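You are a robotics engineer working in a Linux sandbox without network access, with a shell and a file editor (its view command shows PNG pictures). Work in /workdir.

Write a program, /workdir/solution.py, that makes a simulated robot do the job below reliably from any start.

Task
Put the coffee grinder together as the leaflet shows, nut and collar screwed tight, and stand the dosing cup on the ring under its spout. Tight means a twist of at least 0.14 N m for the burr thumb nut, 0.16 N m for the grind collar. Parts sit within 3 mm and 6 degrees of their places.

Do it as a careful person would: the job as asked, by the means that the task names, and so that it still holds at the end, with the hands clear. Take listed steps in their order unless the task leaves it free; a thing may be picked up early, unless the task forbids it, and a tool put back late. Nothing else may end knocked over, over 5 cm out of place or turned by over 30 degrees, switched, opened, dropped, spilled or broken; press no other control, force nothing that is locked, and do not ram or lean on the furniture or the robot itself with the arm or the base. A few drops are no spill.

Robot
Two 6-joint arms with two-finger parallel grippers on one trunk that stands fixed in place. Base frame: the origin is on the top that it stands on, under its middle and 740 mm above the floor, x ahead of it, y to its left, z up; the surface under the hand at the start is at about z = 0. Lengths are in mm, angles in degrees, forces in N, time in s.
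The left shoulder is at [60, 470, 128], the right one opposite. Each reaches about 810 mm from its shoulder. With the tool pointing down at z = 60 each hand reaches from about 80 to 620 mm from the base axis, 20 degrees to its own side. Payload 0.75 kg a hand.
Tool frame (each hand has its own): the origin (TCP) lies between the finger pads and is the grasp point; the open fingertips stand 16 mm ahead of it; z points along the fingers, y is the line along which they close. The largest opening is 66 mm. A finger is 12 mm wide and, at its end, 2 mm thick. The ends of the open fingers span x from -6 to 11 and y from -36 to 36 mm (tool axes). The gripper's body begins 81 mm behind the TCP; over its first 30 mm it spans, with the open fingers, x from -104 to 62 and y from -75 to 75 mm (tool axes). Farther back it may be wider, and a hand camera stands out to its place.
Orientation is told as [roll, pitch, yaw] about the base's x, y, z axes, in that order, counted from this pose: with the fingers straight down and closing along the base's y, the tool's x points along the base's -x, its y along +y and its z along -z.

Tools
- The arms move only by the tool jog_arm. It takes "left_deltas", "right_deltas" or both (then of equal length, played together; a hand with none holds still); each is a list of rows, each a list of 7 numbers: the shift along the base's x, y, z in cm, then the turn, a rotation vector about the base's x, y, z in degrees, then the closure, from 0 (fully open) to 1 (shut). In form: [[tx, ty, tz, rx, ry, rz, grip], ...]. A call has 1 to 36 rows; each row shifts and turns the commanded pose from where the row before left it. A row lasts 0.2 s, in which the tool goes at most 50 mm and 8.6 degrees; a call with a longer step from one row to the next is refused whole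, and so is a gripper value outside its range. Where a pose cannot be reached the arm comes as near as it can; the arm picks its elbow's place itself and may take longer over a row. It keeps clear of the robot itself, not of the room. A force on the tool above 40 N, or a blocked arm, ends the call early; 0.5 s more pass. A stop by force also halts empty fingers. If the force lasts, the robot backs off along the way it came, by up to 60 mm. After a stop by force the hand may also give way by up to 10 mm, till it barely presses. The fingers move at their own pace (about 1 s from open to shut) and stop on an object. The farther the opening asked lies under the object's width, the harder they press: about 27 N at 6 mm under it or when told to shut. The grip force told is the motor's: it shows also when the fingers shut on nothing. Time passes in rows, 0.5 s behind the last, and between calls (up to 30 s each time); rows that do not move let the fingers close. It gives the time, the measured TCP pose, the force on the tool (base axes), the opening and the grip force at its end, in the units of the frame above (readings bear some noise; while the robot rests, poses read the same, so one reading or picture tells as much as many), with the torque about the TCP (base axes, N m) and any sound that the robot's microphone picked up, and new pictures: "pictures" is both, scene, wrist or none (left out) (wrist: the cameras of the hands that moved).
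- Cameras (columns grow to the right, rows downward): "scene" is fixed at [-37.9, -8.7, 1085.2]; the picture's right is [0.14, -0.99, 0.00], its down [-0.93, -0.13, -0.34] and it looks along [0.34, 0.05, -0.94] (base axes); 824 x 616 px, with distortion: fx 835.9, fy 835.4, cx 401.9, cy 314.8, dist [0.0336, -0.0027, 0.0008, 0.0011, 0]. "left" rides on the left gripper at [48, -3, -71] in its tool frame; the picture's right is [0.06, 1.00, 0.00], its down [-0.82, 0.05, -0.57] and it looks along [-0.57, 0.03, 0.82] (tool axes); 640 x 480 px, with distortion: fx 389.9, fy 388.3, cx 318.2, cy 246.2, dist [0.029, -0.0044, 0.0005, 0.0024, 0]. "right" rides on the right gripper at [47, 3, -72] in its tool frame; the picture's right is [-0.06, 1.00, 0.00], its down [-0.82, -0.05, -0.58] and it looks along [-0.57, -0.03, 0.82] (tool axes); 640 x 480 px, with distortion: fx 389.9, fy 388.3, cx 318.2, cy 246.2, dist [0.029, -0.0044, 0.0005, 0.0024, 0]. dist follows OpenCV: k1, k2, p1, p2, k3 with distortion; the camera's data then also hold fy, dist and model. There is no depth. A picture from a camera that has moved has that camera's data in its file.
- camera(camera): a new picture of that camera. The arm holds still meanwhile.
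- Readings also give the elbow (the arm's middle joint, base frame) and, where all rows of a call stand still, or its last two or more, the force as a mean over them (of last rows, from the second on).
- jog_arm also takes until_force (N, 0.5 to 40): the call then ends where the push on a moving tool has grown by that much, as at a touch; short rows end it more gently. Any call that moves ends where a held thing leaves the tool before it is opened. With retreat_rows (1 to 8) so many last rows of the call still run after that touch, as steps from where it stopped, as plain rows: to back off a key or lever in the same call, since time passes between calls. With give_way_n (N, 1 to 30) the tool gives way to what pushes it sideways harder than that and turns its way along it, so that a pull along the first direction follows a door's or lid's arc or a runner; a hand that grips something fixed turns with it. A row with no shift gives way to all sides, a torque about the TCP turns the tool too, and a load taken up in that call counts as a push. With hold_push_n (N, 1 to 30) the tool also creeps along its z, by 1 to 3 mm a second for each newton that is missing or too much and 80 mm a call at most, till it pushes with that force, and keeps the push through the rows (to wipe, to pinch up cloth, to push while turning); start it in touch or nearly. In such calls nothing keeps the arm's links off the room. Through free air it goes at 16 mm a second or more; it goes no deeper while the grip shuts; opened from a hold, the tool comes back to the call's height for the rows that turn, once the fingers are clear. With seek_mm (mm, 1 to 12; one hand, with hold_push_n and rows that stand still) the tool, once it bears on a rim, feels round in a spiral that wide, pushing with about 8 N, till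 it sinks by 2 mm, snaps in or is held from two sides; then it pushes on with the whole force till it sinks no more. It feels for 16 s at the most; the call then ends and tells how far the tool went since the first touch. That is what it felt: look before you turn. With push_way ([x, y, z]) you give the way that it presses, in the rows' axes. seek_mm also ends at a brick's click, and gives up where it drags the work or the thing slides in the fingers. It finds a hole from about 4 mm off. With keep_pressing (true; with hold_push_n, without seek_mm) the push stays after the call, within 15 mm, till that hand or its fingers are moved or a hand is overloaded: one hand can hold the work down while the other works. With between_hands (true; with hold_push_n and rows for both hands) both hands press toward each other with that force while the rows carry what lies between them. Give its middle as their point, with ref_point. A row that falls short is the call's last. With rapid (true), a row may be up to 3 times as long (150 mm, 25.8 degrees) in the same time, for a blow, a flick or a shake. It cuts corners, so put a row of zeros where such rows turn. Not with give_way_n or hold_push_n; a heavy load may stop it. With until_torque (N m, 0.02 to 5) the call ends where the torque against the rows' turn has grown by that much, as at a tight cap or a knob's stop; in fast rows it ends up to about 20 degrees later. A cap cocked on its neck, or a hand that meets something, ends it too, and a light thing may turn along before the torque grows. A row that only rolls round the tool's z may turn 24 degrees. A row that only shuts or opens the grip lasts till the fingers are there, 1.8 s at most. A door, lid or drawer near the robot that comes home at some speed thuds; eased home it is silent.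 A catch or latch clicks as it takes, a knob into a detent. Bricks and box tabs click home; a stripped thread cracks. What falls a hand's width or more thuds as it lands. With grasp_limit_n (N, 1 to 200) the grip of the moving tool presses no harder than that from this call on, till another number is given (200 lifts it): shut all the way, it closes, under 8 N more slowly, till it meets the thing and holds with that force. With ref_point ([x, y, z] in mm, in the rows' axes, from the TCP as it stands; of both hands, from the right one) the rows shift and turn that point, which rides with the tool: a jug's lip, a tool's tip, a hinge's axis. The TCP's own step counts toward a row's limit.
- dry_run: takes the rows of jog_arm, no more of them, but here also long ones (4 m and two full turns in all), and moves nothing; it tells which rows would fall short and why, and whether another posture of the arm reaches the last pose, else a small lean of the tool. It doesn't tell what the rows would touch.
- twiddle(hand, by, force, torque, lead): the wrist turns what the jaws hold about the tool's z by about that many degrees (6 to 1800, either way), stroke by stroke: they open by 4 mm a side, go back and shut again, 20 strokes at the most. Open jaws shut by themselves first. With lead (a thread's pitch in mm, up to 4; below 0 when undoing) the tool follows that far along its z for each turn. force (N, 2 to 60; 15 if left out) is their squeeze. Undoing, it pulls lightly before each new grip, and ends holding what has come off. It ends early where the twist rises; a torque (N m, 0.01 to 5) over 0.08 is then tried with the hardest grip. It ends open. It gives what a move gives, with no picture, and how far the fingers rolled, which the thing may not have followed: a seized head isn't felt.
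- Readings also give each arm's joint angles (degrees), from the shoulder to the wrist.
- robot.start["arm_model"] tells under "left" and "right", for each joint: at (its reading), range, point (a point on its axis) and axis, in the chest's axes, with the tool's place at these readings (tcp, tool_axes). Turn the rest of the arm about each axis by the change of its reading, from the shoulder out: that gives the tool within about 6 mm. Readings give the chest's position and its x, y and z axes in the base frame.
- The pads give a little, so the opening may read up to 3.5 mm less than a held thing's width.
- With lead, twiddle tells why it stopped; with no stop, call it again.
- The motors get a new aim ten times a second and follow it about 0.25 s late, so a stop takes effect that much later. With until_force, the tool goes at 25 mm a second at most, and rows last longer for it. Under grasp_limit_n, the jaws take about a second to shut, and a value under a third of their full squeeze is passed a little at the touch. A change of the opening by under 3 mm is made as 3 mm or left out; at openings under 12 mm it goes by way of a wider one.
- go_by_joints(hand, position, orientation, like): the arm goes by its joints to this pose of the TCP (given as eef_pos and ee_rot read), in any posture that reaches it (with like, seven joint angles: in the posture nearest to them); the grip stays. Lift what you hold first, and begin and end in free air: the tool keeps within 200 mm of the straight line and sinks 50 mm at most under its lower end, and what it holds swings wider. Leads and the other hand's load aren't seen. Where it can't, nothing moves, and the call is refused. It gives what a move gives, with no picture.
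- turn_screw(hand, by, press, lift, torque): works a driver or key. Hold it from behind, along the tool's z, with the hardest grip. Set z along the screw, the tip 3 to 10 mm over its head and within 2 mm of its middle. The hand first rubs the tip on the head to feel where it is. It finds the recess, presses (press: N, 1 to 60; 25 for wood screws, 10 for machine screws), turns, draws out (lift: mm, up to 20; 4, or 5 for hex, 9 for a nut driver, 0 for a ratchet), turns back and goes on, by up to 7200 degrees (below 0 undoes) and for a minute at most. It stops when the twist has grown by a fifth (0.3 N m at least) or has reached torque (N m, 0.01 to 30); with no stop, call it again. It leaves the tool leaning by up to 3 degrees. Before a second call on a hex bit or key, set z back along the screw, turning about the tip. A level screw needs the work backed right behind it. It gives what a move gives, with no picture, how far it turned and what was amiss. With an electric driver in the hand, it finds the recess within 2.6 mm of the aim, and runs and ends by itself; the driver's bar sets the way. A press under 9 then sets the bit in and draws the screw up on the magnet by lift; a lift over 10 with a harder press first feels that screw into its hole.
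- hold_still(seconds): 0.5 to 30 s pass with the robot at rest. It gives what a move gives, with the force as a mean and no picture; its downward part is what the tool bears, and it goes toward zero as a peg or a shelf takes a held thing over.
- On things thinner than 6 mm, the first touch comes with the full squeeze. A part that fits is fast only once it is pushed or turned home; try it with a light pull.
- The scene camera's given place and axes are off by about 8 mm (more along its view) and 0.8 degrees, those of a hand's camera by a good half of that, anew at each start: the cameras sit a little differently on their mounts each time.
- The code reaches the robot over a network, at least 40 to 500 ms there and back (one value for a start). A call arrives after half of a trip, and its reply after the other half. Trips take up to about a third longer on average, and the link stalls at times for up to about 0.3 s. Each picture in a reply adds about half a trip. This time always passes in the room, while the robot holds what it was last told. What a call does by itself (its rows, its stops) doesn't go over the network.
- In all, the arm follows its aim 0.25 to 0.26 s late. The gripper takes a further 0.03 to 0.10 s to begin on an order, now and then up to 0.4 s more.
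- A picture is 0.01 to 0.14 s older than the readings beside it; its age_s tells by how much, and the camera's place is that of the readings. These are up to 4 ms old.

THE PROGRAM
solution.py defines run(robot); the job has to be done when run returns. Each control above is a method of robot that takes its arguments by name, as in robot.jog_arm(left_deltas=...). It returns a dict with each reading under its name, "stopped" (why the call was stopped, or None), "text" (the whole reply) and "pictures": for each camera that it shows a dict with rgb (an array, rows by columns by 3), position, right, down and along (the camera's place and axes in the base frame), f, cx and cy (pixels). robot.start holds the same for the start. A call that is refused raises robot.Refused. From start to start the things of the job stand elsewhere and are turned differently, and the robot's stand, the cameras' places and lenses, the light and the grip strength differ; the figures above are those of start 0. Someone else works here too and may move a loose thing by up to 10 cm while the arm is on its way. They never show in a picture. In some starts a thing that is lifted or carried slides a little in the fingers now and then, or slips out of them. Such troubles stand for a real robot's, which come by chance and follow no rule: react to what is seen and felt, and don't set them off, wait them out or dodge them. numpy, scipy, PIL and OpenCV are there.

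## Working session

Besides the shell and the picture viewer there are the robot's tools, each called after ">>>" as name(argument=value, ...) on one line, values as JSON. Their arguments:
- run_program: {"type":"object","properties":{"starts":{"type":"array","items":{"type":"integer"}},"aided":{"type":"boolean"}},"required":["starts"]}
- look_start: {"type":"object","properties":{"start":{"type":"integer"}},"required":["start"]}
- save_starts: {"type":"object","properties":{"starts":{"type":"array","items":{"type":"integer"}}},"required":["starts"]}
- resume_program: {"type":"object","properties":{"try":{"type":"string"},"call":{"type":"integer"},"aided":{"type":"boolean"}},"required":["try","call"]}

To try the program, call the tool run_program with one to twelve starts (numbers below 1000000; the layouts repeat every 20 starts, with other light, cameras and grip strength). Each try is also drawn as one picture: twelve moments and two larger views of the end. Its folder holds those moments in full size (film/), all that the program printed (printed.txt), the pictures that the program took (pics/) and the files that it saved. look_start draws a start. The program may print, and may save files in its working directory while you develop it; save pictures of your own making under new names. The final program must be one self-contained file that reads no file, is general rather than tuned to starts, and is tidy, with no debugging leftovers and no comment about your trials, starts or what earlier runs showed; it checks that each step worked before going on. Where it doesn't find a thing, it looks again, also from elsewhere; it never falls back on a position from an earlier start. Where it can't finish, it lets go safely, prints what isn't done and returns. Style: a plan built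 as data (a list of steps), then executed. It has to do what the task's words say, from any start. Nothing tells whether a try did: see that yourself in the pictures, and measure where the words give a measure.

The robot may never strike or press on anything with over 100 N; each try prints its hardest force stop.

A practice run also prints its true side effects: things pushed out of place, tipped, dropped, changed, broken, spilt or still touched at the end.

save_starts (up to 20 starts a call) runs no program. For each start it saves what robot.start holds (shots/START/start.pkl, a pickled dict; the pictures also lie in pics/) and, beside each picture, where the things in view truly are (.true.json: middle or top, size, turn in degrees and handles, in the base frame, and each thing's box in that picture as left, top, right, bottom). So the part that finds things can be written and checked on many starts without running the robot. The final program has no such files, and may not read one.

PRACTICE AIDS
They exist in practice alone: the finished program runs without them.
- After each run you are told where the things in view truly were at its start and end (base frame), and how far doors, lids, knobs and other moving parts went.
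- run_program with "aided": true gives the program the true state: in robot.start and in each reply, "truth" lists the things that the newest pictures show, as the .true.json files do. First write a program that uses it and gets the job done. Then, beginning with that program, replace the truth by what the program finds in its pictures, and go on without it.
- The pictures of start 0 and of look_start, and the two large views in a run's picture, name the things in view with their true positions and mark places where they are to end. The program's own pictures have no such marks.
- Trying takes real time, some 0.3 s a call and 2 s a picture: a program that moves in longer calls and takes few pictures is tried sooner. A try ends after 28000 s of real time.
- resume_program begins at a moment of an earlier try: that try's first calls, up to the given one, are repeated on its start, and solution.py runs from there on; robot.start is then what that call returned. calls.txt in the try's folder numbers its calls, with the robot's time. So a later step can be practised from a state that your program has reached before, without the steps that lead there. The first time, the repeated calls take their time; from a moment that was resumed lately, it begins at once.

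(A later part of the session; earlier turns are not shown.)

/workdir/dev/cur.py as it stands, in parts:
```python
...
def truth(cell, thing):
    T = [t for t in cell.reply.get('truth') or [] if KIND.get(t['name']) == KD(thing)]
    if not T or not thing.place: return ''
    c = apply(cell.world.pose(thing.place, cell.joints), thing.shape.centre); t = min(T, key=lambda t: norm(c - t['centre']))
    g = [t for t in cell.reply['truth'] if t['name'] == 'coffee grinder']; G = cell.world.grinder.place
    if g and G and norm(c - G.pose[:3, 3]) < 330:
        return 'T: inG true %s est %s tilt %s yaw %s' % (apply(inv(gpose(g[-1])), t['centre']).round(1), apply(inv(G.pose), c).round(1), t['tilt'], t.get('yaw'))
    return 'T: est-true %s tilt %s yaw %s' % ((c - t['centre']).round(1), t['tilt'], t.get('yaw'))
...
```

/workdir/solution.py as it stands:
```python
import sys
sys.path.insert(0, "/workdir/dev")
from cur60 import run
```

>>> run_program(starts=[260,262,264,266,268,271,272,277], aided=true)

```text
start 260: the program ran to its end; ended at 1941 s after 894 calls; force stops 0; side effects: none; picture: runs/053_start260/film.png
truly, at the start (base frame, mm): coffee grinder middle [281.0, -39.0, 85.0], turned -88.0 degrees; burr spring middle [383.0, 88.0, 13.0], turned 110.0 degrees; burr spring middle [274.0, 100.0, 13.0], turned 157.0 degrees; burr spring middle [310.0, 175.0, 13.0], turned 147.0 degrees; cone burr middle [140.0, 113.0, 17.0], turned 33.0 degrees; ring burr middle [229.0, 424.0, 15.0], turned -87.0 degrees; bean hopper middle [499.0, -72.0, 34.0], turned 159.0 degrees; hopper lid middle [399.0, -363.0, 14.0], turned 127.0 degrees; dosing cup middle [483.0, -216.0, 29.0], turned 134.0 degrees; burr thumb nut middle [245.0, 135.0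, 8.0], turned -128.0 degrees; grind collar middle [274.0, -246.0, 26.0], turned -84.0 degrees; spring block middle [370.0, 225.0, 8.0], turned -90.0 degrees; grinder leaflet middle [567.0, 273.0, 133.0], turned -100.0 degrees
truly, at the end (base frame, mm): coffee grinder middle [281.0, -44.0, 85.0], turned -85.0 degrees; ring burr middle [229.0, 424.0, 15.0], turned -87.0 degrees; bean hopper middle [499.0, -72.0, 34.0], turned 159.0 degrees; hopper lid middle [399.0, -363.0, 14.0], turned 127.0 degrees; dosing cup middle [483.0, -216.0, 29.0], turned 134.0 degrees; burr thumb nut middle [165.0, 72.0, 8.0], turned -143.0 degrees; grind collar middle [274.0, -246.0, 26.0], turned -84.0 degrees; spring block middle [367.0, 235.0, 8.0], turned -91.0 degrees; grinder leaflet middle [567.0, 273.0, 133.0], turned -100.0 degrees

start 262: the program ran to its end; ended at 1566 s after 791 calls; force stops 0; side effects: none; picture: runs/053_start262/film.png
truly, at the start (base frame, mm): coffee grinder middle [280.0, 3.0, 85.0], turned -84.0 degrees; burr spring middle [400.0, 246.0, 13.0], turned -124.0 degrees; burr spring middle [247.0, 252.0, 13.0], turned -135.0 degrees; burr spring middle [483.0, -44.0, 13.0], turned 105.0 degrees; cone burr middle [382.0, 175.0, 17.0], turned 143.0 degrees; ring burr middle [224.0, 176.0, 15.0], turned 127.0 degrees; bean hopper middle [180.0, -171.0, 34.0], turned 78.0 degrees; hopper lid middle [41.0, -290.0, 14.0], turned -1.0 degrees; dosing cup middle [78.0, -93.0, 29.0], turned -10.0 degrees; burr thumb nut middle [278.0, 465.0, 8.0], turned 140.0 degrees; grind collar middle [284.0, -370.0, 26.0], turned -22.0 degrees; spring block middle [320.0, 225.0, 8.0], turned -90.0 degrees; grinder leaflet middle [547.0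, 327.0, 133.0], turned -91.0 degrees
truly, at the end (base frame, mm): coffee grinder middle [280.0, 3.0, 85.0], turned -84.0 degrees; burr spring middle [332.0, 8.0, 146.0], turned -132.0 degrees; burr spring middle [298.0, -16.0, 146.0], turned -158.0 degrees; burr spring middle [294.0, 25.0, 146.0], turned -14.0 degrees; cone burr middle [308.0, 6.0, 144.0], turned 37.0 degrees; ring burr middle [212.0, 169.0, 15.0], turned 127.0 degrees; bean hopper middle [180.0, -171.0, 34.0], turned 78.0 degrees; hopper lid middle [41.0, -290.0, 14.0], turned -1.0 degrees; dosing cup middle [78.0, -93.0, 29.0], turned -10.0 degrees; burr thumb nut middle [309.0, 316.0, 10.0], turned 123.0 degrees; grind collar middle [284.0, -370.0, 26.0], turned -22.0 degrees; spring block middle [336.0, 229.0, 8.0], turned -97.0 degrees; grinder leaflet middle [547.0, 327.0, 133.0], turned -91.0 degrees
Not done thumb nut the thumb nut is nowhere to be seen

start 264: the program ran to its end; ended at 957 s after 544 calls; force stops 0; side effects: none; picture: runs/053_start264/film.png
truly, at the start (base frame, mm): coffee grinder middle [201.0, 65.0, 85.0], turned 179.0 degrees; burr spring middle [-5.0, 256.0, 13.0], turned -105.0 degrees; burr spring middle [61.0, 224.0, 13.0], turned 119.0 degrees; burr spring middle [157.0, 210.0, 13.0], turned 74.0 degrees; cone burr middle [213.0, -146.0, 17.0], turned 89.0 degrees; ring burr middle [224.0, 423.0, 15.0], turned 59.0 degrees; bean hopper middle [284.0, -333.0, 34.0], turned 45.0 degrees; hopper lid middle [115.0, -217.0, 14.0], turned -100.0 degrees; dosing cup middle [123.0, -122.0, 29.0], turned 113.0 degrees; burr thumb nut middle [181.0, 354.0, 8.0], turned -63.0 degrees; grind collar middle [385.0, -203.0, 26.0],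 turned 163.0 degrees; grinder leaflet middle [494.0, 250.0, 133.0], turned -84.0 degrees; spring block middle [270.0, 275.0, 8.0], turned -90.0 degrees
truly, at the end (base frame, mm): coffee grinder middle [201.0, 65.0, 85.0], turned 179.0 degrees; burr spring middle [222.0, 49.0, 146.0], turned 98.0 degrees; burr spring middle [200.0, 13.0, 146.0], turned 36.0 degrees; burr spring middle [180.0, 50.0, 146.0], turned 95.0 degrees; cone burr middle [201.0, 38.0, 144.0], turned 105.0 degrees; ring burr middle [224.0, 423.0, 15.0], turned 59.0 degrees; bean hopper middle [284.0, -333.0, 34.0], turned 45.0 degrees; hopper lid middle [115.0, -217.0, 14.0], turned -100.0 degrees; dosing cup middle [123.0, -122.0, 29.0], turned 113.0 degrees; burr thumb nut middle [387.0, -64.0, 8.0], turned 155.0 degrees; grind collar middle [385.0, -203.0, 26.0], turned 163.0 degrees; spring block middle [270.0, 275.0, 8.0], turned -90.0 degrees; grinder leaflet middle [494.0, 250.0, 133.0], turned -84.0 degrees

start 266: the program ran to its end; ended at 2042 s after 1009 calls; force stops 0; side effects: none; picture: runs/053_start266/film.png
truly, at the start (base frame, mm): coffee grinder middle [326.0, -40.0, 85.0], turned -120.0 degrees; burr spring middle [453.0, 124.0, 13.0], turned 81.0 degrees; burr spring middle [411.0, 427.0, 13.0], turned 166.0 degrees; burr spring middle [497.0, 199.0, 13.0], turned -37.0 degrees; cone burr middle [171.0, 366.0, 17.0], turned 7.0 degrees; ring burr middle [272.0, 285.0, 15.0], turned -17.0 degrees; bean hopper middle [210.0, -383.0, 34.0], turned 22.0 degrees; hopper lid middle [220.0, -270.0, 14.0], turned 27.0 degrees; dosing cup middle [547.0, -11.0, 29.0], turned 143.0 degrees; burr thumb nut middle [244.0, 159.0, 8.0], turned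 -89.0 degrees; grind collar middle [527.0, -135.0, 26.0], turned 174.0 degrees; spring block middle [420.0, 225.0, 8.0], turned -90.0 degrees
truly, at the end (base frame, mm): coffee grinder middle [326.0, -40.0, 85.0], turned -120.0 degrees; burr spring middle [590.0, 102.0, 5.0], turned 76.0 degrees; burr spring middle [350.0, -30.0, 146.0], turned -40.0 degrees; burr spring middle [371.0, -66.0, 146.0], turned -97.0 degrees; cone burr middle [350.0, -54.0, 144.0], turned 47.0 degrees; ring burr middle [272.0, 285.0, 15.0], turned -17.0 degrees; bean hopper middle [210.0, -383.0, 34.0], turned 22.0 degrees; hopper lid middle [220.0, -270.0, 14.0], turned 27.0 degrees; dosing cup middle [545.0, -6.0, 29.0], turned 146.0 degrees; burr thumb nut middle [168.0, -156.0, 8.0], turned -85.0 degrees; grind collar middle [527.0, -135.0, 26.0], turned 174.0 degrees; spring block middle [420.0, 225.0, 8.0], turned -90.0 degrees
Not done put the third spring into its pocket the spring 3 is nowhere to be seen

start 268: the program ran to its end; ended at 1205 s after 651 calls; force stops 0; side effects: none; picture: runs/053_start268/film.png
truly, at the start (base frame, mm): coffee grinder middle [281.0, 126.0, 85.0], turned -99.0 degrees; burr spring middle [131.0, 157.0, 13.0], turned -73.0 degrees; burr spring middle [420.0, 255.0, 13.0], turned 22.0 degrees; burr spring middle [245.0, 251.0, 13.0], turned 69.0 degrees; cone burr middle [455.0, 39.0, 17.0], turned 112.0 degrees; ring burr middle [219.0, 335.0, 15.0], turned 49.0 degrees; bean hopper middle [473.0, -166.0, 34.0], turned -17.0 degrees; hopper lid middle [192.0, -186.0, 14.0], turned -132.0 degrees; dosing cup middle [336.0, -13.0, 29.0], turned 95.0 degrees; burr thumb nut middle [310.0, -83.0, 8.0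], turned 39.0 degrees; grind collar middle [335.0, -178.0, 26.0], turned 108.0 degrees; spring block middle [370.0, 325.0, 8.0], turned -90.0 degrees; grinder leaflet middle [592.0, 385.0, 133.0], turned -88.0 degrees
truly, at the end (base frame, mm): coffee grinder middle [281.0, 126.0, 85.0], turned -99.0 degrees; burr spring middle [332.0, 119.0, 146.0], turned 50.0 degrees; burr spring middle [293.0, 103.0, 146.0], turned 32.0 degrees; burr spring middle [299.0, 144.0, 146.0], turned 94.0 degrees; cone burr middle [308.0, 122.0, 144.0], turned -178.0 degrees; ring burr middle [166.0, 348.0, 15.0], turned 48.0 degrees; bean hopper middle [474.0, -166.0, 34.0], turned -17.0 degrees; hopper lid middle [192.0, -186.0, 14.0], turned -132.0 degrees; dosing cup middle [336.0, -13.0, 29.0], turned 95.0 degrees; burr thumb nut middle [244.0, -76.0, 8.0], turned 46.0 degrees; grind collar middle [335.0, -178.0, 26.0], turned 108.0 degrees; spring block middle [370.0, 325.0, 8.0], turned -90.0 degrees; grinder leaflet middle [592.0, 385.0, 133.0], turned -88.0 degrees

start 271: the program ran to its end; ended at 1890 s after 921 calls; force stops 0; side effects: none; picture: runs/053_start271/film.png
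truly, at the start (base frame, mm): coffee grinder middle [325.0, 117.0, 85.0], turned 92.0 degrees; burr spring middle [180.0, 73.0, 13.0], turned 104.0 degrees; burr spring middle [297.0, 227.0, 13.0], turned 58.0 degrees; burr spring middle [447.0, 217.0, 13.0], turned -178.0 degrees; cone burr middle [193.0, 280.0, 17.0], turned 106.0 degrees; ring burr middle [290.0, 296.0, 15.0], turned 128.0 degrees; bean hopper middle [444.0, -182.0, 34.0], turned -28.0 degrees; hopper lid middle [503.0, 40.0, 14.0], turned -49.0 degrees; dosing cup middle [170.0, -30.0, 29.0], turned -53.0 degrees; burr thumb nut middle [59.0, 298.0, 8.0], turned 11.0 degrees; grind collar middle [330.0, -195.0, 26.0], turned 98.0 degrees; spring block middle [370.0, 275.0, 8.0], turned -90.0 degrees; grinder leaflet middle [606.0, 360.0, 133.0], turned -92.0 degrees
truly, at the end (base frame, mm): coffee grinder middle [325.0, 116.0, 85.0], turned 92.0 degrees; ring burr middle [288.0, 299.0, 15.0], turned 123.0 degrees; bean hopper middle [444.0, -182.0, 34.0], turned -28.0 degrees; hopper lid middle [503.0, 40.0, 14.0], turned -49.0 degrees; dosing cup middle [170.0, -30.0, 29.0], turned -53.0 degrees; burr thumb nut middle [303.0, -57.0, 8.0], turned 10.0 degrees; grind collar middle [330.0, -195.0, 26.0], turned 98.0 degrees; spring block middle [370.0, 275.0, 8.0], turned -90.0 degrees; grinder leaflet middle [606.0, 360.0, 133.0], turned -92.0 degrees

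start 272: the program ran to its end; ended at 1400 s after 693 calls; force stops 0; side effects: none; picture: runs/053_start272/film.png
truly, at the start (base frame, mm): coffee grinder middle [232.0, 35.0, 85.0], turned -90.0 degrees; burr spring middle [384.0, 141.0, 13.0], turned -1.0 degrees; burr spring middle [428.0, 269.0, 13.0], turned -61.0 degrees; burr spring middle [415.0, 374.0, 13.0], turned -26.0 degrees; cone burr middle [67.0, 40.0, 17.0], turned 175.0 degrees; ring burr middle [217.0, 256.0, 15.0], turned 62.0 degrees; bean hopper middle [169.0, -86.0, 34.0], turned 112.0 degrees; hopper lid middle [476.0, 7.0, 14.0], turned -7.0 degrees; dosing cup middle [251.0, -265.0, 29.0], turned 35.0 degrees; burr thumb nut middle [39.0, 147.0, 8.0], turned 78.0 degrees; grind collar middle [444.0, -263.0, 26.0], turned -76.0 degrees; spring block middle [320.0, 275.0, 8.0], turned -90.0 degrees; grinder leaflet middle [554.0, 324.0, 133.0], turned -92.0 degrees
truly, at the end (base frame, mm): coffee grinder middle [232.0, 35.0, 85.0], turned -90.0 degrees; burr spring middle [284.0, 36.0, 146.0], turned -169.0 degrees; burr spring middle [248.0, 56.0, 146.0], turned 23.0 degrees; burr spring middle [248.0, 15.0, 146.0], turned -143.0 degrees; cone burr middle [260.0, 35.0, 144.0], turned 33.0 degrees; ring burr middle [217.0, 256.0, 15.0], turned 62.0 degrees; bean hopper middle [169.0, -86.0, 34.0], turned 112.0 degrees; dosing cup middle [251.0, -265.0, 29.0], turned 35.0 degrees; burr thumb nut middle [281.0, -97.0, 8.0], turned 127.0 degrees; grind collar middle [444.0, -263.0, 26.0], turned -76.0 degrees; spring block middle [321.0, 277.0, 8.0], turned -89.0 degrees; grinder leaflet middle [554.0, 324.0, 133.0], turned -92.0 degrees

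start 277: the program ran to its end; ended at 1387 s after 750 calls; force stops 0; side effects: none; picture: runs/053_start277/film.png
truly, at the start (base frame, mm): coffee grinder middle [433.0, -40.0, 85.0], turned 12.0 degrees; burr spring middle [357.0, 222.0, 13.0], turned 0.0 degrees; burr spring middle [466.0, 166.0, 13.0], turned -117.0 degrees; burr spring middle [264.0, 103.0, 13.0], turned 127.0 degrees; cone burr middle [388.0, 332.0, 17.0], turned 73.0 degrees; ring burr middle [252.0, 418.0, 15.0], turned 48.0 degrees; bean hopper middle [366.0, -218.0, 34.0], turned -133.0 degrees; hopper lid middle [253.0, -57.0, 14.0], turned 5.0 degrees; dosing cup middle [603.0, -169.0, 29.0], turned -115.0 degrees; burr thumb nut middle [311.0, 198.0, 8.0], turned 145.0 degrees; grind collar middle [373.0, -345.0, 26.0], turned -94.0 degrees; spring block middle [420.0, 225.0, 8.0], turned -90.0 degrees
truly, at the end (base frame, mm): coffee grinder middle [425.0, -46.0, 85.0], turned 6.0 degrees; burr spring middle [403.0, -32.0, 146.0], turned 71.0 degrees; burr spring middle [444.0, -27.0, 146.0], turned -121.0 degrees; burr spring middle [419.0, 6.0, 146.0], turned -25.0 degrees; cone burr middle [422.0, -18.0, 144.0], turned -75.0 degrees; ring burr middle [252.0, 418.0, 15.0], turned 48.0 degrees; bean hopper middle [366.0, -218.0, 34.0], turned -133.0 degrees; hopper lid middle [253.0, -57.0, 14.0], turned 5.0 degrees; dosing cup middle [603.0, -169.0, 29.0], turned -115.0 degrees; burr thumb nut middle [232.0, 91.0, 8.0], turned -60.0 degrees; grind collar middle [373.0, -345.0, 26.0], turned -94.0 degrees; spring block middle [420.0, 225.0, 8.0], turned -90.0 degrees
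```

```bash
cd /workdir && cp dev/final_e.py solution.py; for s in 260 262 264 266; do echo "== $s"; grep -h "DROP\|SKEW\|TROUBLE\|^  grip\|^  held\|SET DOWN\|MAKE ROOM" runs/053_start$s/log.txt | cut -c1-140 | sed 's/T: //;s/ yaw .*//;s/inG true//'; done
```

```text
== 260
  grip 8.7 31.4  [-212.9    8.5   13. ] est [-213.     9.6   12.9] tilt 0
  held 8.7  [-211.9    7.4   57. ] est [-211.5    8.3   57.3] tilt 0
DROP spring 1 65 [307.18 175.53  57.33] [([383.0, 88.0, 13.0], 0), ([274.0, 100.0, 13.0], 0), ([347.0, 127.0, 5.0], 90)]
TROUBLE dropped 
SKEW spring 1 (40, -40) 13.33 axis z -0.0
TROUBLE things have been moved near the spring 1 
SKEW spring 1 None 13.33 axis z -0.0
TROUBLE things have been moved near the spring 1 
SKEW spring 1 None 0.0 axis z -0.0
TROUBLE the spring 1 is not where it was 
  grip 8.7 31.4  [-123.4   78.4   13. ] est [-123.7   78.1   12.8] tilt 1
  held 8.7  [-122.4   78.3   60. ] est [-122.8   78.7   59.4] tilt 1
  grip 8.7 30.8  [-139.1  -29.1   13. ] est [-138.9  -29.2   12.8] tilt 0
  held 8.7  [-139.1  -29.1   59. ] est [-138.7  -28.8   58.6] tilt 0
DROP spring 2 0 [273.96 101.46  58.57] [([305.0, 114.0, 5.0], 90), ([347.0, 127.0, 5.0], 90)]
TROUBLE dropped 
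SKEW spring 2 (20, -20) 6.67 axis z 0.0
  grip 8.7 31.1  [-149.     2.2    5. ] est [-150.5   -0.3    5.1] tilt 90
  held 8.7  [-149.     2.2   50. ] est [-148.     1.    49.8] tilt 90
TROUBLE the spring 3 is not where it was 
SKEW spring 3 (40, -40) 13.33 axis z 0.0
  grip 8.7 31.3  [-155.8   37.5    5. ] est [-162.4   45.5    5.1] tilt 90
  held 8.7  [-155.8   37.5   49. ] est [-160.3   37.2   49.5] tilt 90
DROP spring 3 -35 [340.31 126.04  49.45] [([335.0, 144.0, 5.0], 90)]
TROUBLE dropped 
SKEW spring 3 None 13.33 axis z -0.0
  grip 0.0 20.8  [-177.9   36.2    5. ] est [-182.2   32.8    5.1] tilt 91
TROUBLE the spring 3 is not where it was 
SKEW spring 3 None 13.33 axis z -0.0
  grip 8.7 31.4  [-176.4   20.2    5. ] est [-177.   28.    5.] tilt 90
  held 8.7  [-176.4   21.2   51. ] est [-178.5   23.8   51.1] tilt 90
TROUBLE the spring 3 does not go in 
TROUBLE the spring 3 does not go in 
SET DOWN spring 3 [185.59  69.67   4.41] [-0.43 -0.75  0.5 ]
SKEW spring 3 None 0.0 axis z 0.0
  grip 8.7 31.1  [-109.5 -117.6    5. ] est [-104.5 -122.2    5.1] tilt 90
  held 8.7  [-109.6 -118.6   50. ] est [-104.4 -122.3   50.3] tilt 90
  grip 16.7 31.2  [-163.5 -158.9   17. ] est [-165.  -157.9   17.1] tilt 0
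  held 16.7  [-163.5 -158.9   60. ] est [-164.7 -158.6   60. ] tilt 0
DROP cone burr 0 [138.46 114.74  59.76] [([176.0, 83.0, 11.0], 98)]
TROUBLE dropped 
SKEW cone burr (40, -40) 13.33 axis z -0.13
  grip 16.7 31.2  [-123.7 -134.6   11. ] est [-131.7 -123.5   11. ] tilt 97
  held 16.7  [-123.8 -135.6   56. ] est [-125.3 -133.6   53.7] tilt 97
TROUBLE the cone burr does not go in 
SET DOWN cone burr [170.59  99.67  11.14] [-0.43 -0.75  0.5 ]
SKEW cone burr None 0.0 axis z -0.13
  grip 16.7 30.7  [-133.8 -145.8   11. ] est [-129.1 -147.9   10.7] tilt 98
  held 16.7  [-133.9 -146.8   54. ] est [-129.2 -148.3   54. ] tilt 98
  grip 18.6 30.6  [-181.5  -49.3    8. ] est [-182.5  -50.     7.4] tilt 0
  held 18.6  [-180.5  -49.3   53. ] est [-181.   -50.2   53.4] tilt 0
DROP thumb nut 0 [244.3  136.49  53.24] [([248.0, 137.0, 8.0], 0)]
TROUBLE dropped 
  grip 18.6 31.0  [-183.2  -45.1    8. ] est [-184.4  -46.6    7.6] tilt 0
  held 18.6  [-183.2  -45.1   51. ] est [-184.3  -46.2   51.1] tilt 0
SET DOWN thumb nut [165.  75.   0.] [0. 0. 1.]
== 262
  grip 8.5 32.8  [-228.1  116.6   13. ] est [-229.   118.2   12.1] tilt 0
  held 8.5  [-228.2  115.6   58. ] est [-227.9  117.1   57.1] tilt 0
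DROP spring 1 0 [391.7  245.94  57.93] [([382.0, 220.0, 5.0], 90), ([247.0, 252.0, 13.0], 0)]
TROUBLE dropped 
SKEW spring 1 (40, -40) 13.33 axis z 0.0
TROUBLE things have been moved near the spring 1 
SKEW spring 1 None 0.0 axis z 0.0
  grip 8.5 32.8  [-205.1   96.1    5. ] est [-205.8   97.7    4.6] tilt 90
  held 8.5  [-205.1   96.1   49. ] est [-206.4   97.    48.9] tilt 90
  grip 8.5 32.8  [ 67.9 168.   13. ] est [ 68.5 169.3  12.5] tilt 1
  held 8.5  [ 68.9 167.9  59. ] est [ 68.6 168.1  58.7] tilt 1
DROP spring 2 -50 [476.52 -43.32  58.96] [([474.0, -118.0, 5.0], 90)]
TROUBLE dropped 
SKEW spring 2 (20, -20) 6.67 axis z 0.0
  grip 8.4 33.5  [138.3 149.5   5. ] est [140.5 152.7   4.9] tilt 90
  held 8.4  [138.3 149.5  50. ] est [140.  149.9  50.3] tilt 90
  grip 8.6 32.9  [-251.1  -34.8   13. ] est [-252.4  -32.5   12.2] tilt 0
  held 8.6  [-252.2  -35.7   57. ] est [-253.2  -33.2   56.7] tilt 0
DROP spring 3 65 [239.59 253.11  57.26] [([282.0, 225.0, 5.0], 90)]
TROUBLE dropped 
SKEW spring 3 (40, -40) 13.33 axis z -0.0
  grip 0.0 20.0  [-226.    12.8    5. ] est [-222.    -4.1    4.5] tilt 90
TROUBLE the spring 3 is not where it was 
SKEW spring 3 None 6.67 axis z 0.0
TROUBLE things have been moved near the spring 3 
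SKEW spring 3 None 0.0 axis z 0.0
  grip 8.6 32.9  [-226.    12.8    5. ] est [-226.4   13.6    4.6] tilt 90
  held 8.6  [-227.    12.9   51. ] est [-227.7   13.8   50.8] tilt 90
  grip 16.7 32.9  [-98.2  70.8  17. ] est [-98.3  72.3  16.5] tilt 0
  held 16.7  [-98.2  70.8  61. ] est [-97.9  71.7  60.6] tilt 0
DROP cone burr -50 [361.96 111.56  60.99] [([358.0, 137.0, 12.0], 91)]
TROUBLE dropped 
SKEW cone burr (40, -40) 13.33 axis z -0.09
  grip 16.6 32.5  [-125.1   73.6   11. ] est [-124.6   64.4   11.3] tilt 97
  held 16.6  [-125.1   73.6   56. ] est [-124.8   74.8   55. ] tilt 97
  grip 18.8 33.4 est-true [-9.5 -0.  -0.5] tilt 0
  held 18.8 est-true [-9.7 -0.5  0.7] tilt 0
DROP thumb nut 65 [268.3  464.47  52.65] []
TROUBLE dropped 
SKEW thumb nut (40, -40, 20, -20) 13.33 axis z 0.01
  grip 22.0 32.9  [-301.1   34.8   10. ] est [-300.4   35.     9.7] tilt 89
TROUBLE the thumb nut is not where it was 
SKEW thumb nut None 13.33 axis z 0.0
  grip 22.0 33.5  [-303.2   34.    10. ] est [-301.8   35.1    9.7] tilt 90
TROUBLE the thumb nut is not where it was 
SKEW thumb nut None 13.33 axis z 0.0
  grip 22.2 33.2  [-309.2   33.7   10. ] est [-306.6   34.1    9.7] tilt 89
TROUBLE the thumb nut is not where it was 
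TROUBLE the thumb nut is nowhere to be seen 
== 264
  grip 8.4 33.2  [ 141.8 -184.5   13. ] est [ 142.4 -185.4   12.7] tilt 0
  held 8.4  [ 141.8 -184.5   58. ] est [ 142.2 -185.4   57.8] tilt 0
DROP spring 1 50 [ 66.35 227.98  57.85] [([-5.0, 256.0, 13.0], 0), ([61.0, 161.0, 5.0], 90), ([157.0, 210.0, 13.0], 0)]
TROUBLE dropped 
SKEW spring 1 (40, -40) 13.33 axis z 0.0
  grip 0.0 20.7  [ 152.5 -113.4    5. ] est [ 141.2 -121.9    5.2] tilt 90
TROUBLE the spring 1 is not where it was 
SKEW spring 1 None 0.0 axis z 0.0
  grip 8.8 33.2  [ 150.5 -112.4    5. ] est [ 153.2 -113.8    5.5] tilt 90
  held 8.4  [ 151.5 -112.4   51. ] est [ 151.6 -112.4   51.4] tilt 91
  grip 8.4 32.8  [ 209.3 -215.4   13. ] est [ 210.3 -213.7   13.4] tilt 0
  held 8.4  [ 207.3 -216.4   57. ] est [ 209.4 -214.6   57.9] tilt 0
DROP spring 2 65 [  0.95 259.71  57.26] [([-23.0, 194.0, 5.0], 90)]
TROUBLE dropped 
SKEW spring 2 (20, -20) 6.67 axis z -0.0
  grip 8.4 33.2  [ 221.2 -152.2    5. ] est [ 228.1 -150.1    5.5] tilt 90
  held 8.4  [ 220.2 -151.2   50. ] est [ 224.  -147.2   50.7] tilt 90
  grip 8.4 33.5  [  46.5 -172.2   13. ] est [  46.2 -172.4   13.1] tilt 0
  held 8.4  [  45.5 -171.2   58. ] est [  45.7 -171.8   57.9] tilt 0
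DROP spring 3 0 [162.79 212.87  57.57] [([144.0, 197.0, 13.0], 0)]
TROUBLE dropped 
  grip 8.4 33.0  [  58.3 -159.    13. ] est [  59.1 -159.6   13.2] tilt 0
  held 8.4  [  57.3 -159.    59. ] est [  58.1 -159.6   59.5] tilt 1
  grip 16.8 33.3  [-14.6 180.8  17. ] est [-16.  183.   16.4] tilt 0
  held 16.8  [-14.7 181.8  60. ] est [-15.  182.6  59.7] tilt 0
DROP cone burr 0 [ 216.4  -142.53   60.4 ] [([213.0, -142.0, 17.0], 0)]
TROUBLE dropped 
  grip 16.8 32.9  [-15.6 178.8  17. ] est [-15.3 179.7  16.3] tilt 0
  held 16.8  [-15.6 177.8  62. ] est [-16.3 178.9  60.8] tilt 0
  grip 19.2 32.8  [  25.  -316.6    8. ] est [  26.4 -317.4    8.2] tilt 0
  held 19.2  [  25.  -316.6   51. ] est [  26.4 -317.5   51.6] tilt 1
DROP thumb nut 0 [184.79 357.7   50.91] [([187.0, 351.0, 8.0], 0)]
TROUBLE dropped 
  grip 19.2 33.2  [  18.  -313.7    8. ] est [  19.9 -314.5    8.2] tilt 0
  held 19.2  [  16.  -314.8   53. ] est [  17.3 -315.9   53.6] tilt 0
SET DOWN thumb nut [390. -60.   0.] [0. 0. 1.]
== 266
  grip 8.5 33.2  [-292.5    0.6   13. ] est [-292.8   -1.8   13.1] tilt 0
  held 8.5  [-292.    -0.3   58. ] est [-292.6   -1.6   57.9] tilt 0
DROP spring 1 35 [493.24 199.9   57.62] [([453.0, 124.0, 13.0], 0), ([510.0, 190.0, 5.0], 90)]
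TROUBLE dropped 
SKEW spring 1 (40, -40) 13.33 axis z -0.0
  grip 8.7 33.3  [-285.    17.6    5. ] est [-291.4   15.8    5.5] tilt 90
  held 8.7  [-285.    17.6   50. ] est [-287.6   14.3   51. ] tilt 90
  grip 8.5 33.1 est-true [-4.3  1.9 -0.1] tilt 1
  held 8.5 est-true [-4.2  1.4 -0.2] tilt 1
DROP spring 2 50 [406.84 426.45  57.84] [([474.0, 410.0, 5.0], 90)]
TROUBLE dropped 
SKEW spring 2 (20, -20) 6.67 axis z 0.0
  grip 8.5 32.7 est-true [-4.3  3.9  0.1] tilt 90
  held 8.5 est-true [-4.1  1.6 -0.5] tilt 91
TROUBLE the spring 2 does not go in 
SET DOWN spring 2 [ 165. -150.    0.] [0. 0. 1.]
  grip 8.5 33.1  [ 174.  -113.4   13. ] est [ 174.6 -112.5   12.3] tilt 0
  held 8.5  [ 173.5 -112.6   58. ] est [ 174.1 -112.    56.9] tilt 0
  grip 8.5 33.9  [-206.     0.9   13. ] est [-205.4   -1.8   12.8] tilt 1
  held 8.5  [-206.     0.9   57. ] est [-206.1   -0.8   56.8] tilt 1
DROP spring 3 -35 [451.06 125.03  56.72] [([461.0, 107.0, 5.0], 90)]
TROUBLE dropped 
SKEW spring 3 (40, -40) 13.33 axis z -0.0
  grip 0.0 19.4  [-171.   126.2    5. ] est [-196.4   12.8    5. ] tilt 90
TROUBLE the spring 3 is not where it was 
MAKE ROOM spring 3 cup
  grip 52.8 12.5  [-135.6  148.9   29. ] est [-136.   149.    28.4] tilt 0
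  held 52.6  [-133.7  147.7   63. ] est [-134.4  148.4   62.9] tilt 0
DROP cup 0 [543.89 -12.1   63.25] [([545.0, -6.0, 29.0], 0)]
TROUBLE dropped 
MAKE ROOM spring 3 cup
TROUBLE things have been moved near the cup 
TROUBLE neither hand can take the spring 3 
TROUBLE neither hand can take the spring 3 
TROUBLE things have been moved near the spring 3 
TROUBLE the spring 3 is nowhere to be seen 
TROUBLE the spring 3 is nowhere to be seen 
  grip 16.7 32.7 est-true [0.5 2.3 0.1] tilt 0
  held 16.7 est-true [0.3 2.4 0.1] tilt 0
DROP cone burr -50 [171.3  366.45  63.11] [([161.0, 336.0, 11.0], 98)]
TROUBLE dropped 
SKEW cone burr (40, -40) 13.33 axis z -0.13
  grip 16.7 33.1 est-true [ 9.9 -3.7  0.5] tilt 98
  held 16.7 est-true [ 3.  -4.4  1.1] tilt 98
  grip 19.0 33.2  [-131.3 -198.5    8. ] est [-130.5 -199.     7.8] tilt 0
  held 19.0  [-131.  -197.1   53. ] est [-129.6 -197.4   52.7] tilt 0
DROP thumb nut 35 [244.4  158.55  52.52] [([247.0, 159.0, 8.0], 0)]
TROUBLE dropped 
  grip 18.8 32.7  [-133.7 -196.4    8. ] est [-131.8 -196.7    7.9] tilt 0
  held 18.8  [-134.6 -196.9   53. ] est [-132.8 -197.2   52.9] tilt 0
SET DOWN thumb nut [ 165. -150.    0.] [0. 0. 1.]
```

```bash
cd /workdir && for s in 268 271 272 277; do echo "== $s"; grep -h "DROP\|SKEW\|TROUBLE\|^  grip\|^  held\|SET DOWN\|MAKE ROOM" runs/053_start$s/log.txt | grep -v "tilt [01] \|tilt [01]$\|dropped\|^DROP" | cut -c1-140 | sed 's/T: //;s/ yaw .*//;s/inG true//'; done; grep -n -B1 -A16 "SKEW spring 3 (40" runs/053_start262/log.txt | cut -c1-220
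```

```text
== 268
SKEW spring 1 (40, -40) 13.33 axis z 0.0
  grip 0.0 22.1  [  65.2 -139.2    5. ] est [  56.7 -149.9    5.4] tilt 90
TROUBLE the spring 1 is not where it was 
SKEW spring 1 None 0.0 axis z 0.0
  grip 8.6 33.8  [  65.3 -140.2    5. ] est [  65.1 -139.2    5.4] tilt 90
  held 8.6  [  65.5 -141.1   48. ] est [  65.7 -142.2   48.8] tilt 90
TROUBLE the spring 1 does not sit right 
  grip 8.6 32.7  [ -0.1  23.6 146. ] est [  0.7  25.3 145.4] tilt 180
  held 8.6  [ -0.1  23.6 199. ] est [  0.8  24.8 198.3] tilt 180
TROUBLE things have been moved near the spring 2 
SKEW spring 2 (20, -20) 6.67 axis z 0.0
  grip 8.6 32.7  [-90.6 -88.9   5. ] est [-94.1 -93.3   5. ] tilt 90
  held 8.6  [-91.4 -90.1  49. ] est [-93.4 -88.7  49.4] tilt 90
SKEW spring 3 (40, -40) 13.33 axis z -0.0
  grip 8.6 32.9  [-157.  100.    5.] est [-144.2  103.1    4.2] tilt 90
  held 8.6  [-158.1  100.9   51. ] est [-150.   107.5   50.4] tilt 90
SKEW cone burr (40, -40) 13.33 axis z -0.13
  grip 16.5 32.9  [ 90.1 201.9  11. ] est [101.4 192.1  10.4] tilt 97
  held 16.5  [ 90.1 201.9  54. ] est [ 93.1 201.2  53.1] tilt 97
SET DOWN thumb nut [240. -75.   0.] [0. 0. 1.]
== 271
SKEW spring 1 (40, -40) 13.33 axis z 0.0
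  grip 8.6 26.0  [-44.5 131.6   5. ] est [-35.2 131.2   4.6] tilt 90
  held 8.6  [-43.5 131.6  50. ] est [-40.1 134.6  49.2] tilt 90
  grip 8.6 25.8  [  83.2 -166.    13. ] est [  82.  -165.7   12.8] tilt 179
  held 8.6  [  83.2 -167.    57. ] est [  83.2 -166.9   56.7] tilt 179
SKEW spring 3 (40, -40) 13.33 axis z -0.0
  grip 8.6 26.2  [124.5  13.7   5. ] est [132.5   7.4   4.9] tilt 90
  held 8.6  [125.6  14.6  49. ] est [131.9  13.5  49.3] tilt 90
TROUBLE the spring 3 does not go in 
SET DOWN spring 3 [ 170.59 -155.33    4.41] [-0.43 -0.75  0.5 ]
SKEW spring 3 None 0.0 axis z 0.0
  grip 8.6 25.8  [-269.6  130.5    5. ] est [-268.   131.     4.1] tilt 90
  held 8.6  [-269.7  129.5   50. ] est [-267.6  130.    49.3] tilt 90
SKEW cone burr (40, -40) 13.33 axis z -0.13
TROUBLE things have been moved near the cone burr 
SKEW cone burr None 0.0 axis z -0.13
  grip 17.0 26.1  [135.4  67.3  11. ] est [137.4  65.7  11. ] tilt 98
  held 17.0  [135.4  67.3  56. ] est [137.2  65.8  55.9] tilt 98
SET DOWN cone burr [380.59 -50.33  11.14] [-0.43 -0.75  0.5 ]
SKEW cone burr None 0.0 axis z -0.13
  grip 16.8 26.3  [-195.3  -63.2   11. ] est [-194.7  -61.1   10.3] tilt 97
  held 16.8  [-196.3  -62.2   54. ] est [-196.8  -60.2   54. ] tilt 97
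TROUBLE the cone burr does not go in 
SET DOWN cone burr [305.59 -69.67  11.14] [-0.43  0.75  0.5 ]
SKEW cone burr None 0.0 axis z -0.13
  grip 16.8 25.9  [-155.8    8.5   11. ] est [-155.4    9.1   10.3] tilt 97
  held 16.8  [-156.8    8.5   55. ] est [-157.    10.2   54.7] tilt 98
SET DOWN cone burr [ 170.59 -155.33   11.14] [-0.43 -0.75  0.5 ]
SKEW cone burr None 0.0 axis z -0.13
  grip 16.8 25.9  [-286.   150.1   11. ] est [-284.9  151.7    9.9] tilt 97
  held 16.8 est-true [-4.6 -2.6  0.7] tilt 98
TROUBLE the cone burr does not go in 
TROUBLE things have been moved near the thumb nut 
TROUBLE things have been moved near the thumb nut 
SET DOWN thumb nut [300. -60.   0.] [0. 0. 1.]
== 272
SKEW spring 1 (40, -40) 13.33 axis z -0.0
  grip 8.7 32.9  [-96. 121.   5.] est [-100.4  129.3    4.4] tilt 90
  held 8.6  [-97. 121.  49.] est [-101.4  122.4   48.2] tilt 90
TROUBLE the left hand does not get to the spot 
SET DOWN spring 1 [ 435. -105.    0.] [0. 0. 1.]
SKEW spring 2 (20, -20) 6.67 axis z 0.0
  grip 8.6 33.1  [-242.  181.    5.] est [-243.5  176.5    4.3] tilt 90
  held 8.6  [-244.  180.   51.] est [-242.   178.4   50.5] tilt 90
SKEW spring 3 (40, -40) 13.33 axis z 0.0
TROUBLE the spring 3 is not where it was 
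SKEW spring 3 None 0.0 axis z 0.0
  grip 8.4 32.9 est-true [-3.9  8.   0. ] tilt 90
  held 8.4 est-true [-4.6  8.1 -0.1] tilt 90
SKEW cone burr (40, -40) 13.33 axis z -0.13
TROUBLE things have been moved near the cone burr 
SKEW cone burr None 0.0 axis z -0.13
  grip 16.7 33.3  [ -47. -195.   11.] est [ -48.  -193.9   11. ] tilt 97
  held 16.7  [ -46. -193.   54.] est [ -47.2 -193.    54.2] tilt 98
SKEW thumb nut (40, -40, 20, -20) 6.67 axis z -1.0
  grip 18.8 32.6  [ -66. -231.    8.] est [ -66.  -232.2    8.4] tilt 180
  held 18.8  [ -67. -232.   53.] est [ -67.2 -233.5   54.4] tilt 180
SET DOWN thumb nut [ 29.58 104.66  15.53] [ 0.  0. -1.]
SKEW thumb nut None 0.0 axis z -1.0
  grip 19.0 33.1  [ -64. -230.    8.] est [ -64.1 -231.1    8.4] tilt 180
  held 19.0  [ -63. -230.   52.] est [ -63.6 -230.5   52.2] tilt 180
SET DOWN thumb nut [439.83 -96.63  10.21] [-0.5  -0.87  0.  ]
SKEW thumb nut None 0.0 axis z -0.01
  grip 18.6 33.0  [149. 175.  10.] est [149.  172.5   9.3] tilt 89
  held 18.6  [150. 176.  53.] est [149.4 175.1  53.1] tilt 89
SET DOWN thumb nut [285. -90.   0.] [0. 0. 1.]
== 277
SKEW spring 1 (40, -40) 13.33 axis z 0.0
  grip 0.0 18.5  [-177.5  185.6    5. ] est [-167.3  144.     4.8] tilt 90
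TROUBLE the spring 1 is not where it was 
SKEW spring 1 None 0.0 axis z 0.0
  grip 8.7 32.1  [-179.2  187.     5. ] est [-181.1  186.8    5. ] tilt 90
  held 8.7  [-180.2  187.2   49. ] est [-180.8  186.8   48.9] tilt 90
SKEW spring 2 (20, -20) 6.67 axis z -0.0
  grip 8.6 32.1  [ 10.8 282.5   5. ] est [  5.2 285.2   4.8] tilt 90
  held 8.6  [  9.8 282.7  51. ] est [  7.1 286.   50.8] tilt 90
TROUBLE the spring 2 does not go in 
SET DOWN spring 2 [170.59  54.67   4.41] [-0.43 -0.75  0.5 ]
SKEW spring 2 None 0.0 axis z 0.0
  grip 8.7 32.2  [-230.6   83.7    5. ] est [-228.   101.9    5.1] tilt 90
  held 8.7  [-231.5   84.8   48. ] est [-228.   103.1   48.1] tilt 90
SKEW spring 3 (40, -40) 13.33 axis z 0.0
  grip 8.7 32.5  [ 73.1 189.5   5. ] est [ 74.8 178.4   4.7] tilt 90
  held 8.7  [ 72.  188.7  48. ] est [ 77.3 183.   48.4] tilt 90
SET DOWN spring 3 [ 170.59 -140.33    4.41] [-0.43 -0.75  0.5 ]
SKEW spring 3 None 0.0 axis z 0.0
  grip 8.6 31.7  [-262.1 -101.     5. ] est [-263.3  -99.7    5.1] tilt 90
  held 8.6  [-262.1 -101.    51. ] est [-262.6  -99.8   50.4] tilt 90
SKEW cone burr (40, -40) 13.33 axis z -0.13
  grip 16.7 32.1  [-31.8 310.2  11. ] est [-15.7 307.7  10.5] tilt 98
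  held 16.7  [-32.8 310.3  54. ] est [-24.1 305.3  53.9] tilt 98
SET DOWN cone burr [170.59  54.67  11.14] [-0.43 -0.75  0.5 ]
SKEW cone burr None 0.0 axis z -0.14
  grip 16.7 31.8  [-269.7   93.9   11. ] est [-268.6   96.7   10.2] tilt 98
  held 16.7  [-269.9   91.9   56. ] est [-268.    95.1   54.6] tilt 97
SKEW thumb nut (40, -40, 20, -20) 6.67 axis z 0.0
  grip 21.1 32.1  [-74.7 303.6  10. ] est [-69.7 304.5  10. ] tilt 89
  held 21.1  [-74.7 303.6  54. ] est [-70.6 304.   54.8] tilt 89
SET DOWN thumb nut [225.  90.   0.] [0. 0. 1.]
245-  grasp spring 3 38.77 ('left', 40.93333333333334, 62, array([ 0.46,  0.08, -0.88]))
246:SKEW spring 3 (40, -40) 13.33 axis z -0.0
247-     follow left spring 3 [(np.float64(0.71), 6.3, 56), (np.float64(0.71), 4.5, 56)]
248-       moved [-0.    1.37  3.76 -1.22  0.01 -0.  ]
249-     follow left spring 3 [(np.float64(0.58), 2.1, 56), (np.float64(0.58), 1.8, 56)]
250-       same [-0.01 -0.   -1.03 -0.08 -0.04  0.  ]
251-     follow left spring 3 [(np.float64(0.56), 3.2, 50), (np.float64(0.6), 2.9, 49)]
252-       same [-0.01 -0.14  0.53 -0.05 -0.03 -0.  ]
253-     follow left spring 3 [(np.float64(0.49), 1.9, 56), (np.float64(0.34), 2.7, 56)]
254-     follow left spring 3 [(np.float64(0.44), 2.8, 56), (np.float64(0.44), 0.9, 56)]
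255-   settle 2 [ 0.37 -0.08 -0.8 ]
256-  grip 0.0 20.0 T: inG true [-226.    12.8    5. ] est [-222.    -4.1    4.5] tilt 90 yaw 120.0
257-  FORGET spring 3 [272.19 225.63   5.04]
258-TROUBLE the spring 3 is not where it was 
259-== put the third spring into its pocket t 686.5
260-     spring 3 0.58 [274.22 209.94   4.99] [0.5  0.87 0.  ] 1.02 1
261-     spring 3 0.23 [275.17 223.57   5.04] [0.8 0.6 0. ] 0.72 0
262-  FOUND spring 3 [286.61 230.39   5.08] [0.85 0.53 0.  ] T: inG true [-226.    12.8    5. ] est [-225.2   11.     4.6] tilt 90 yaw 120.0
```

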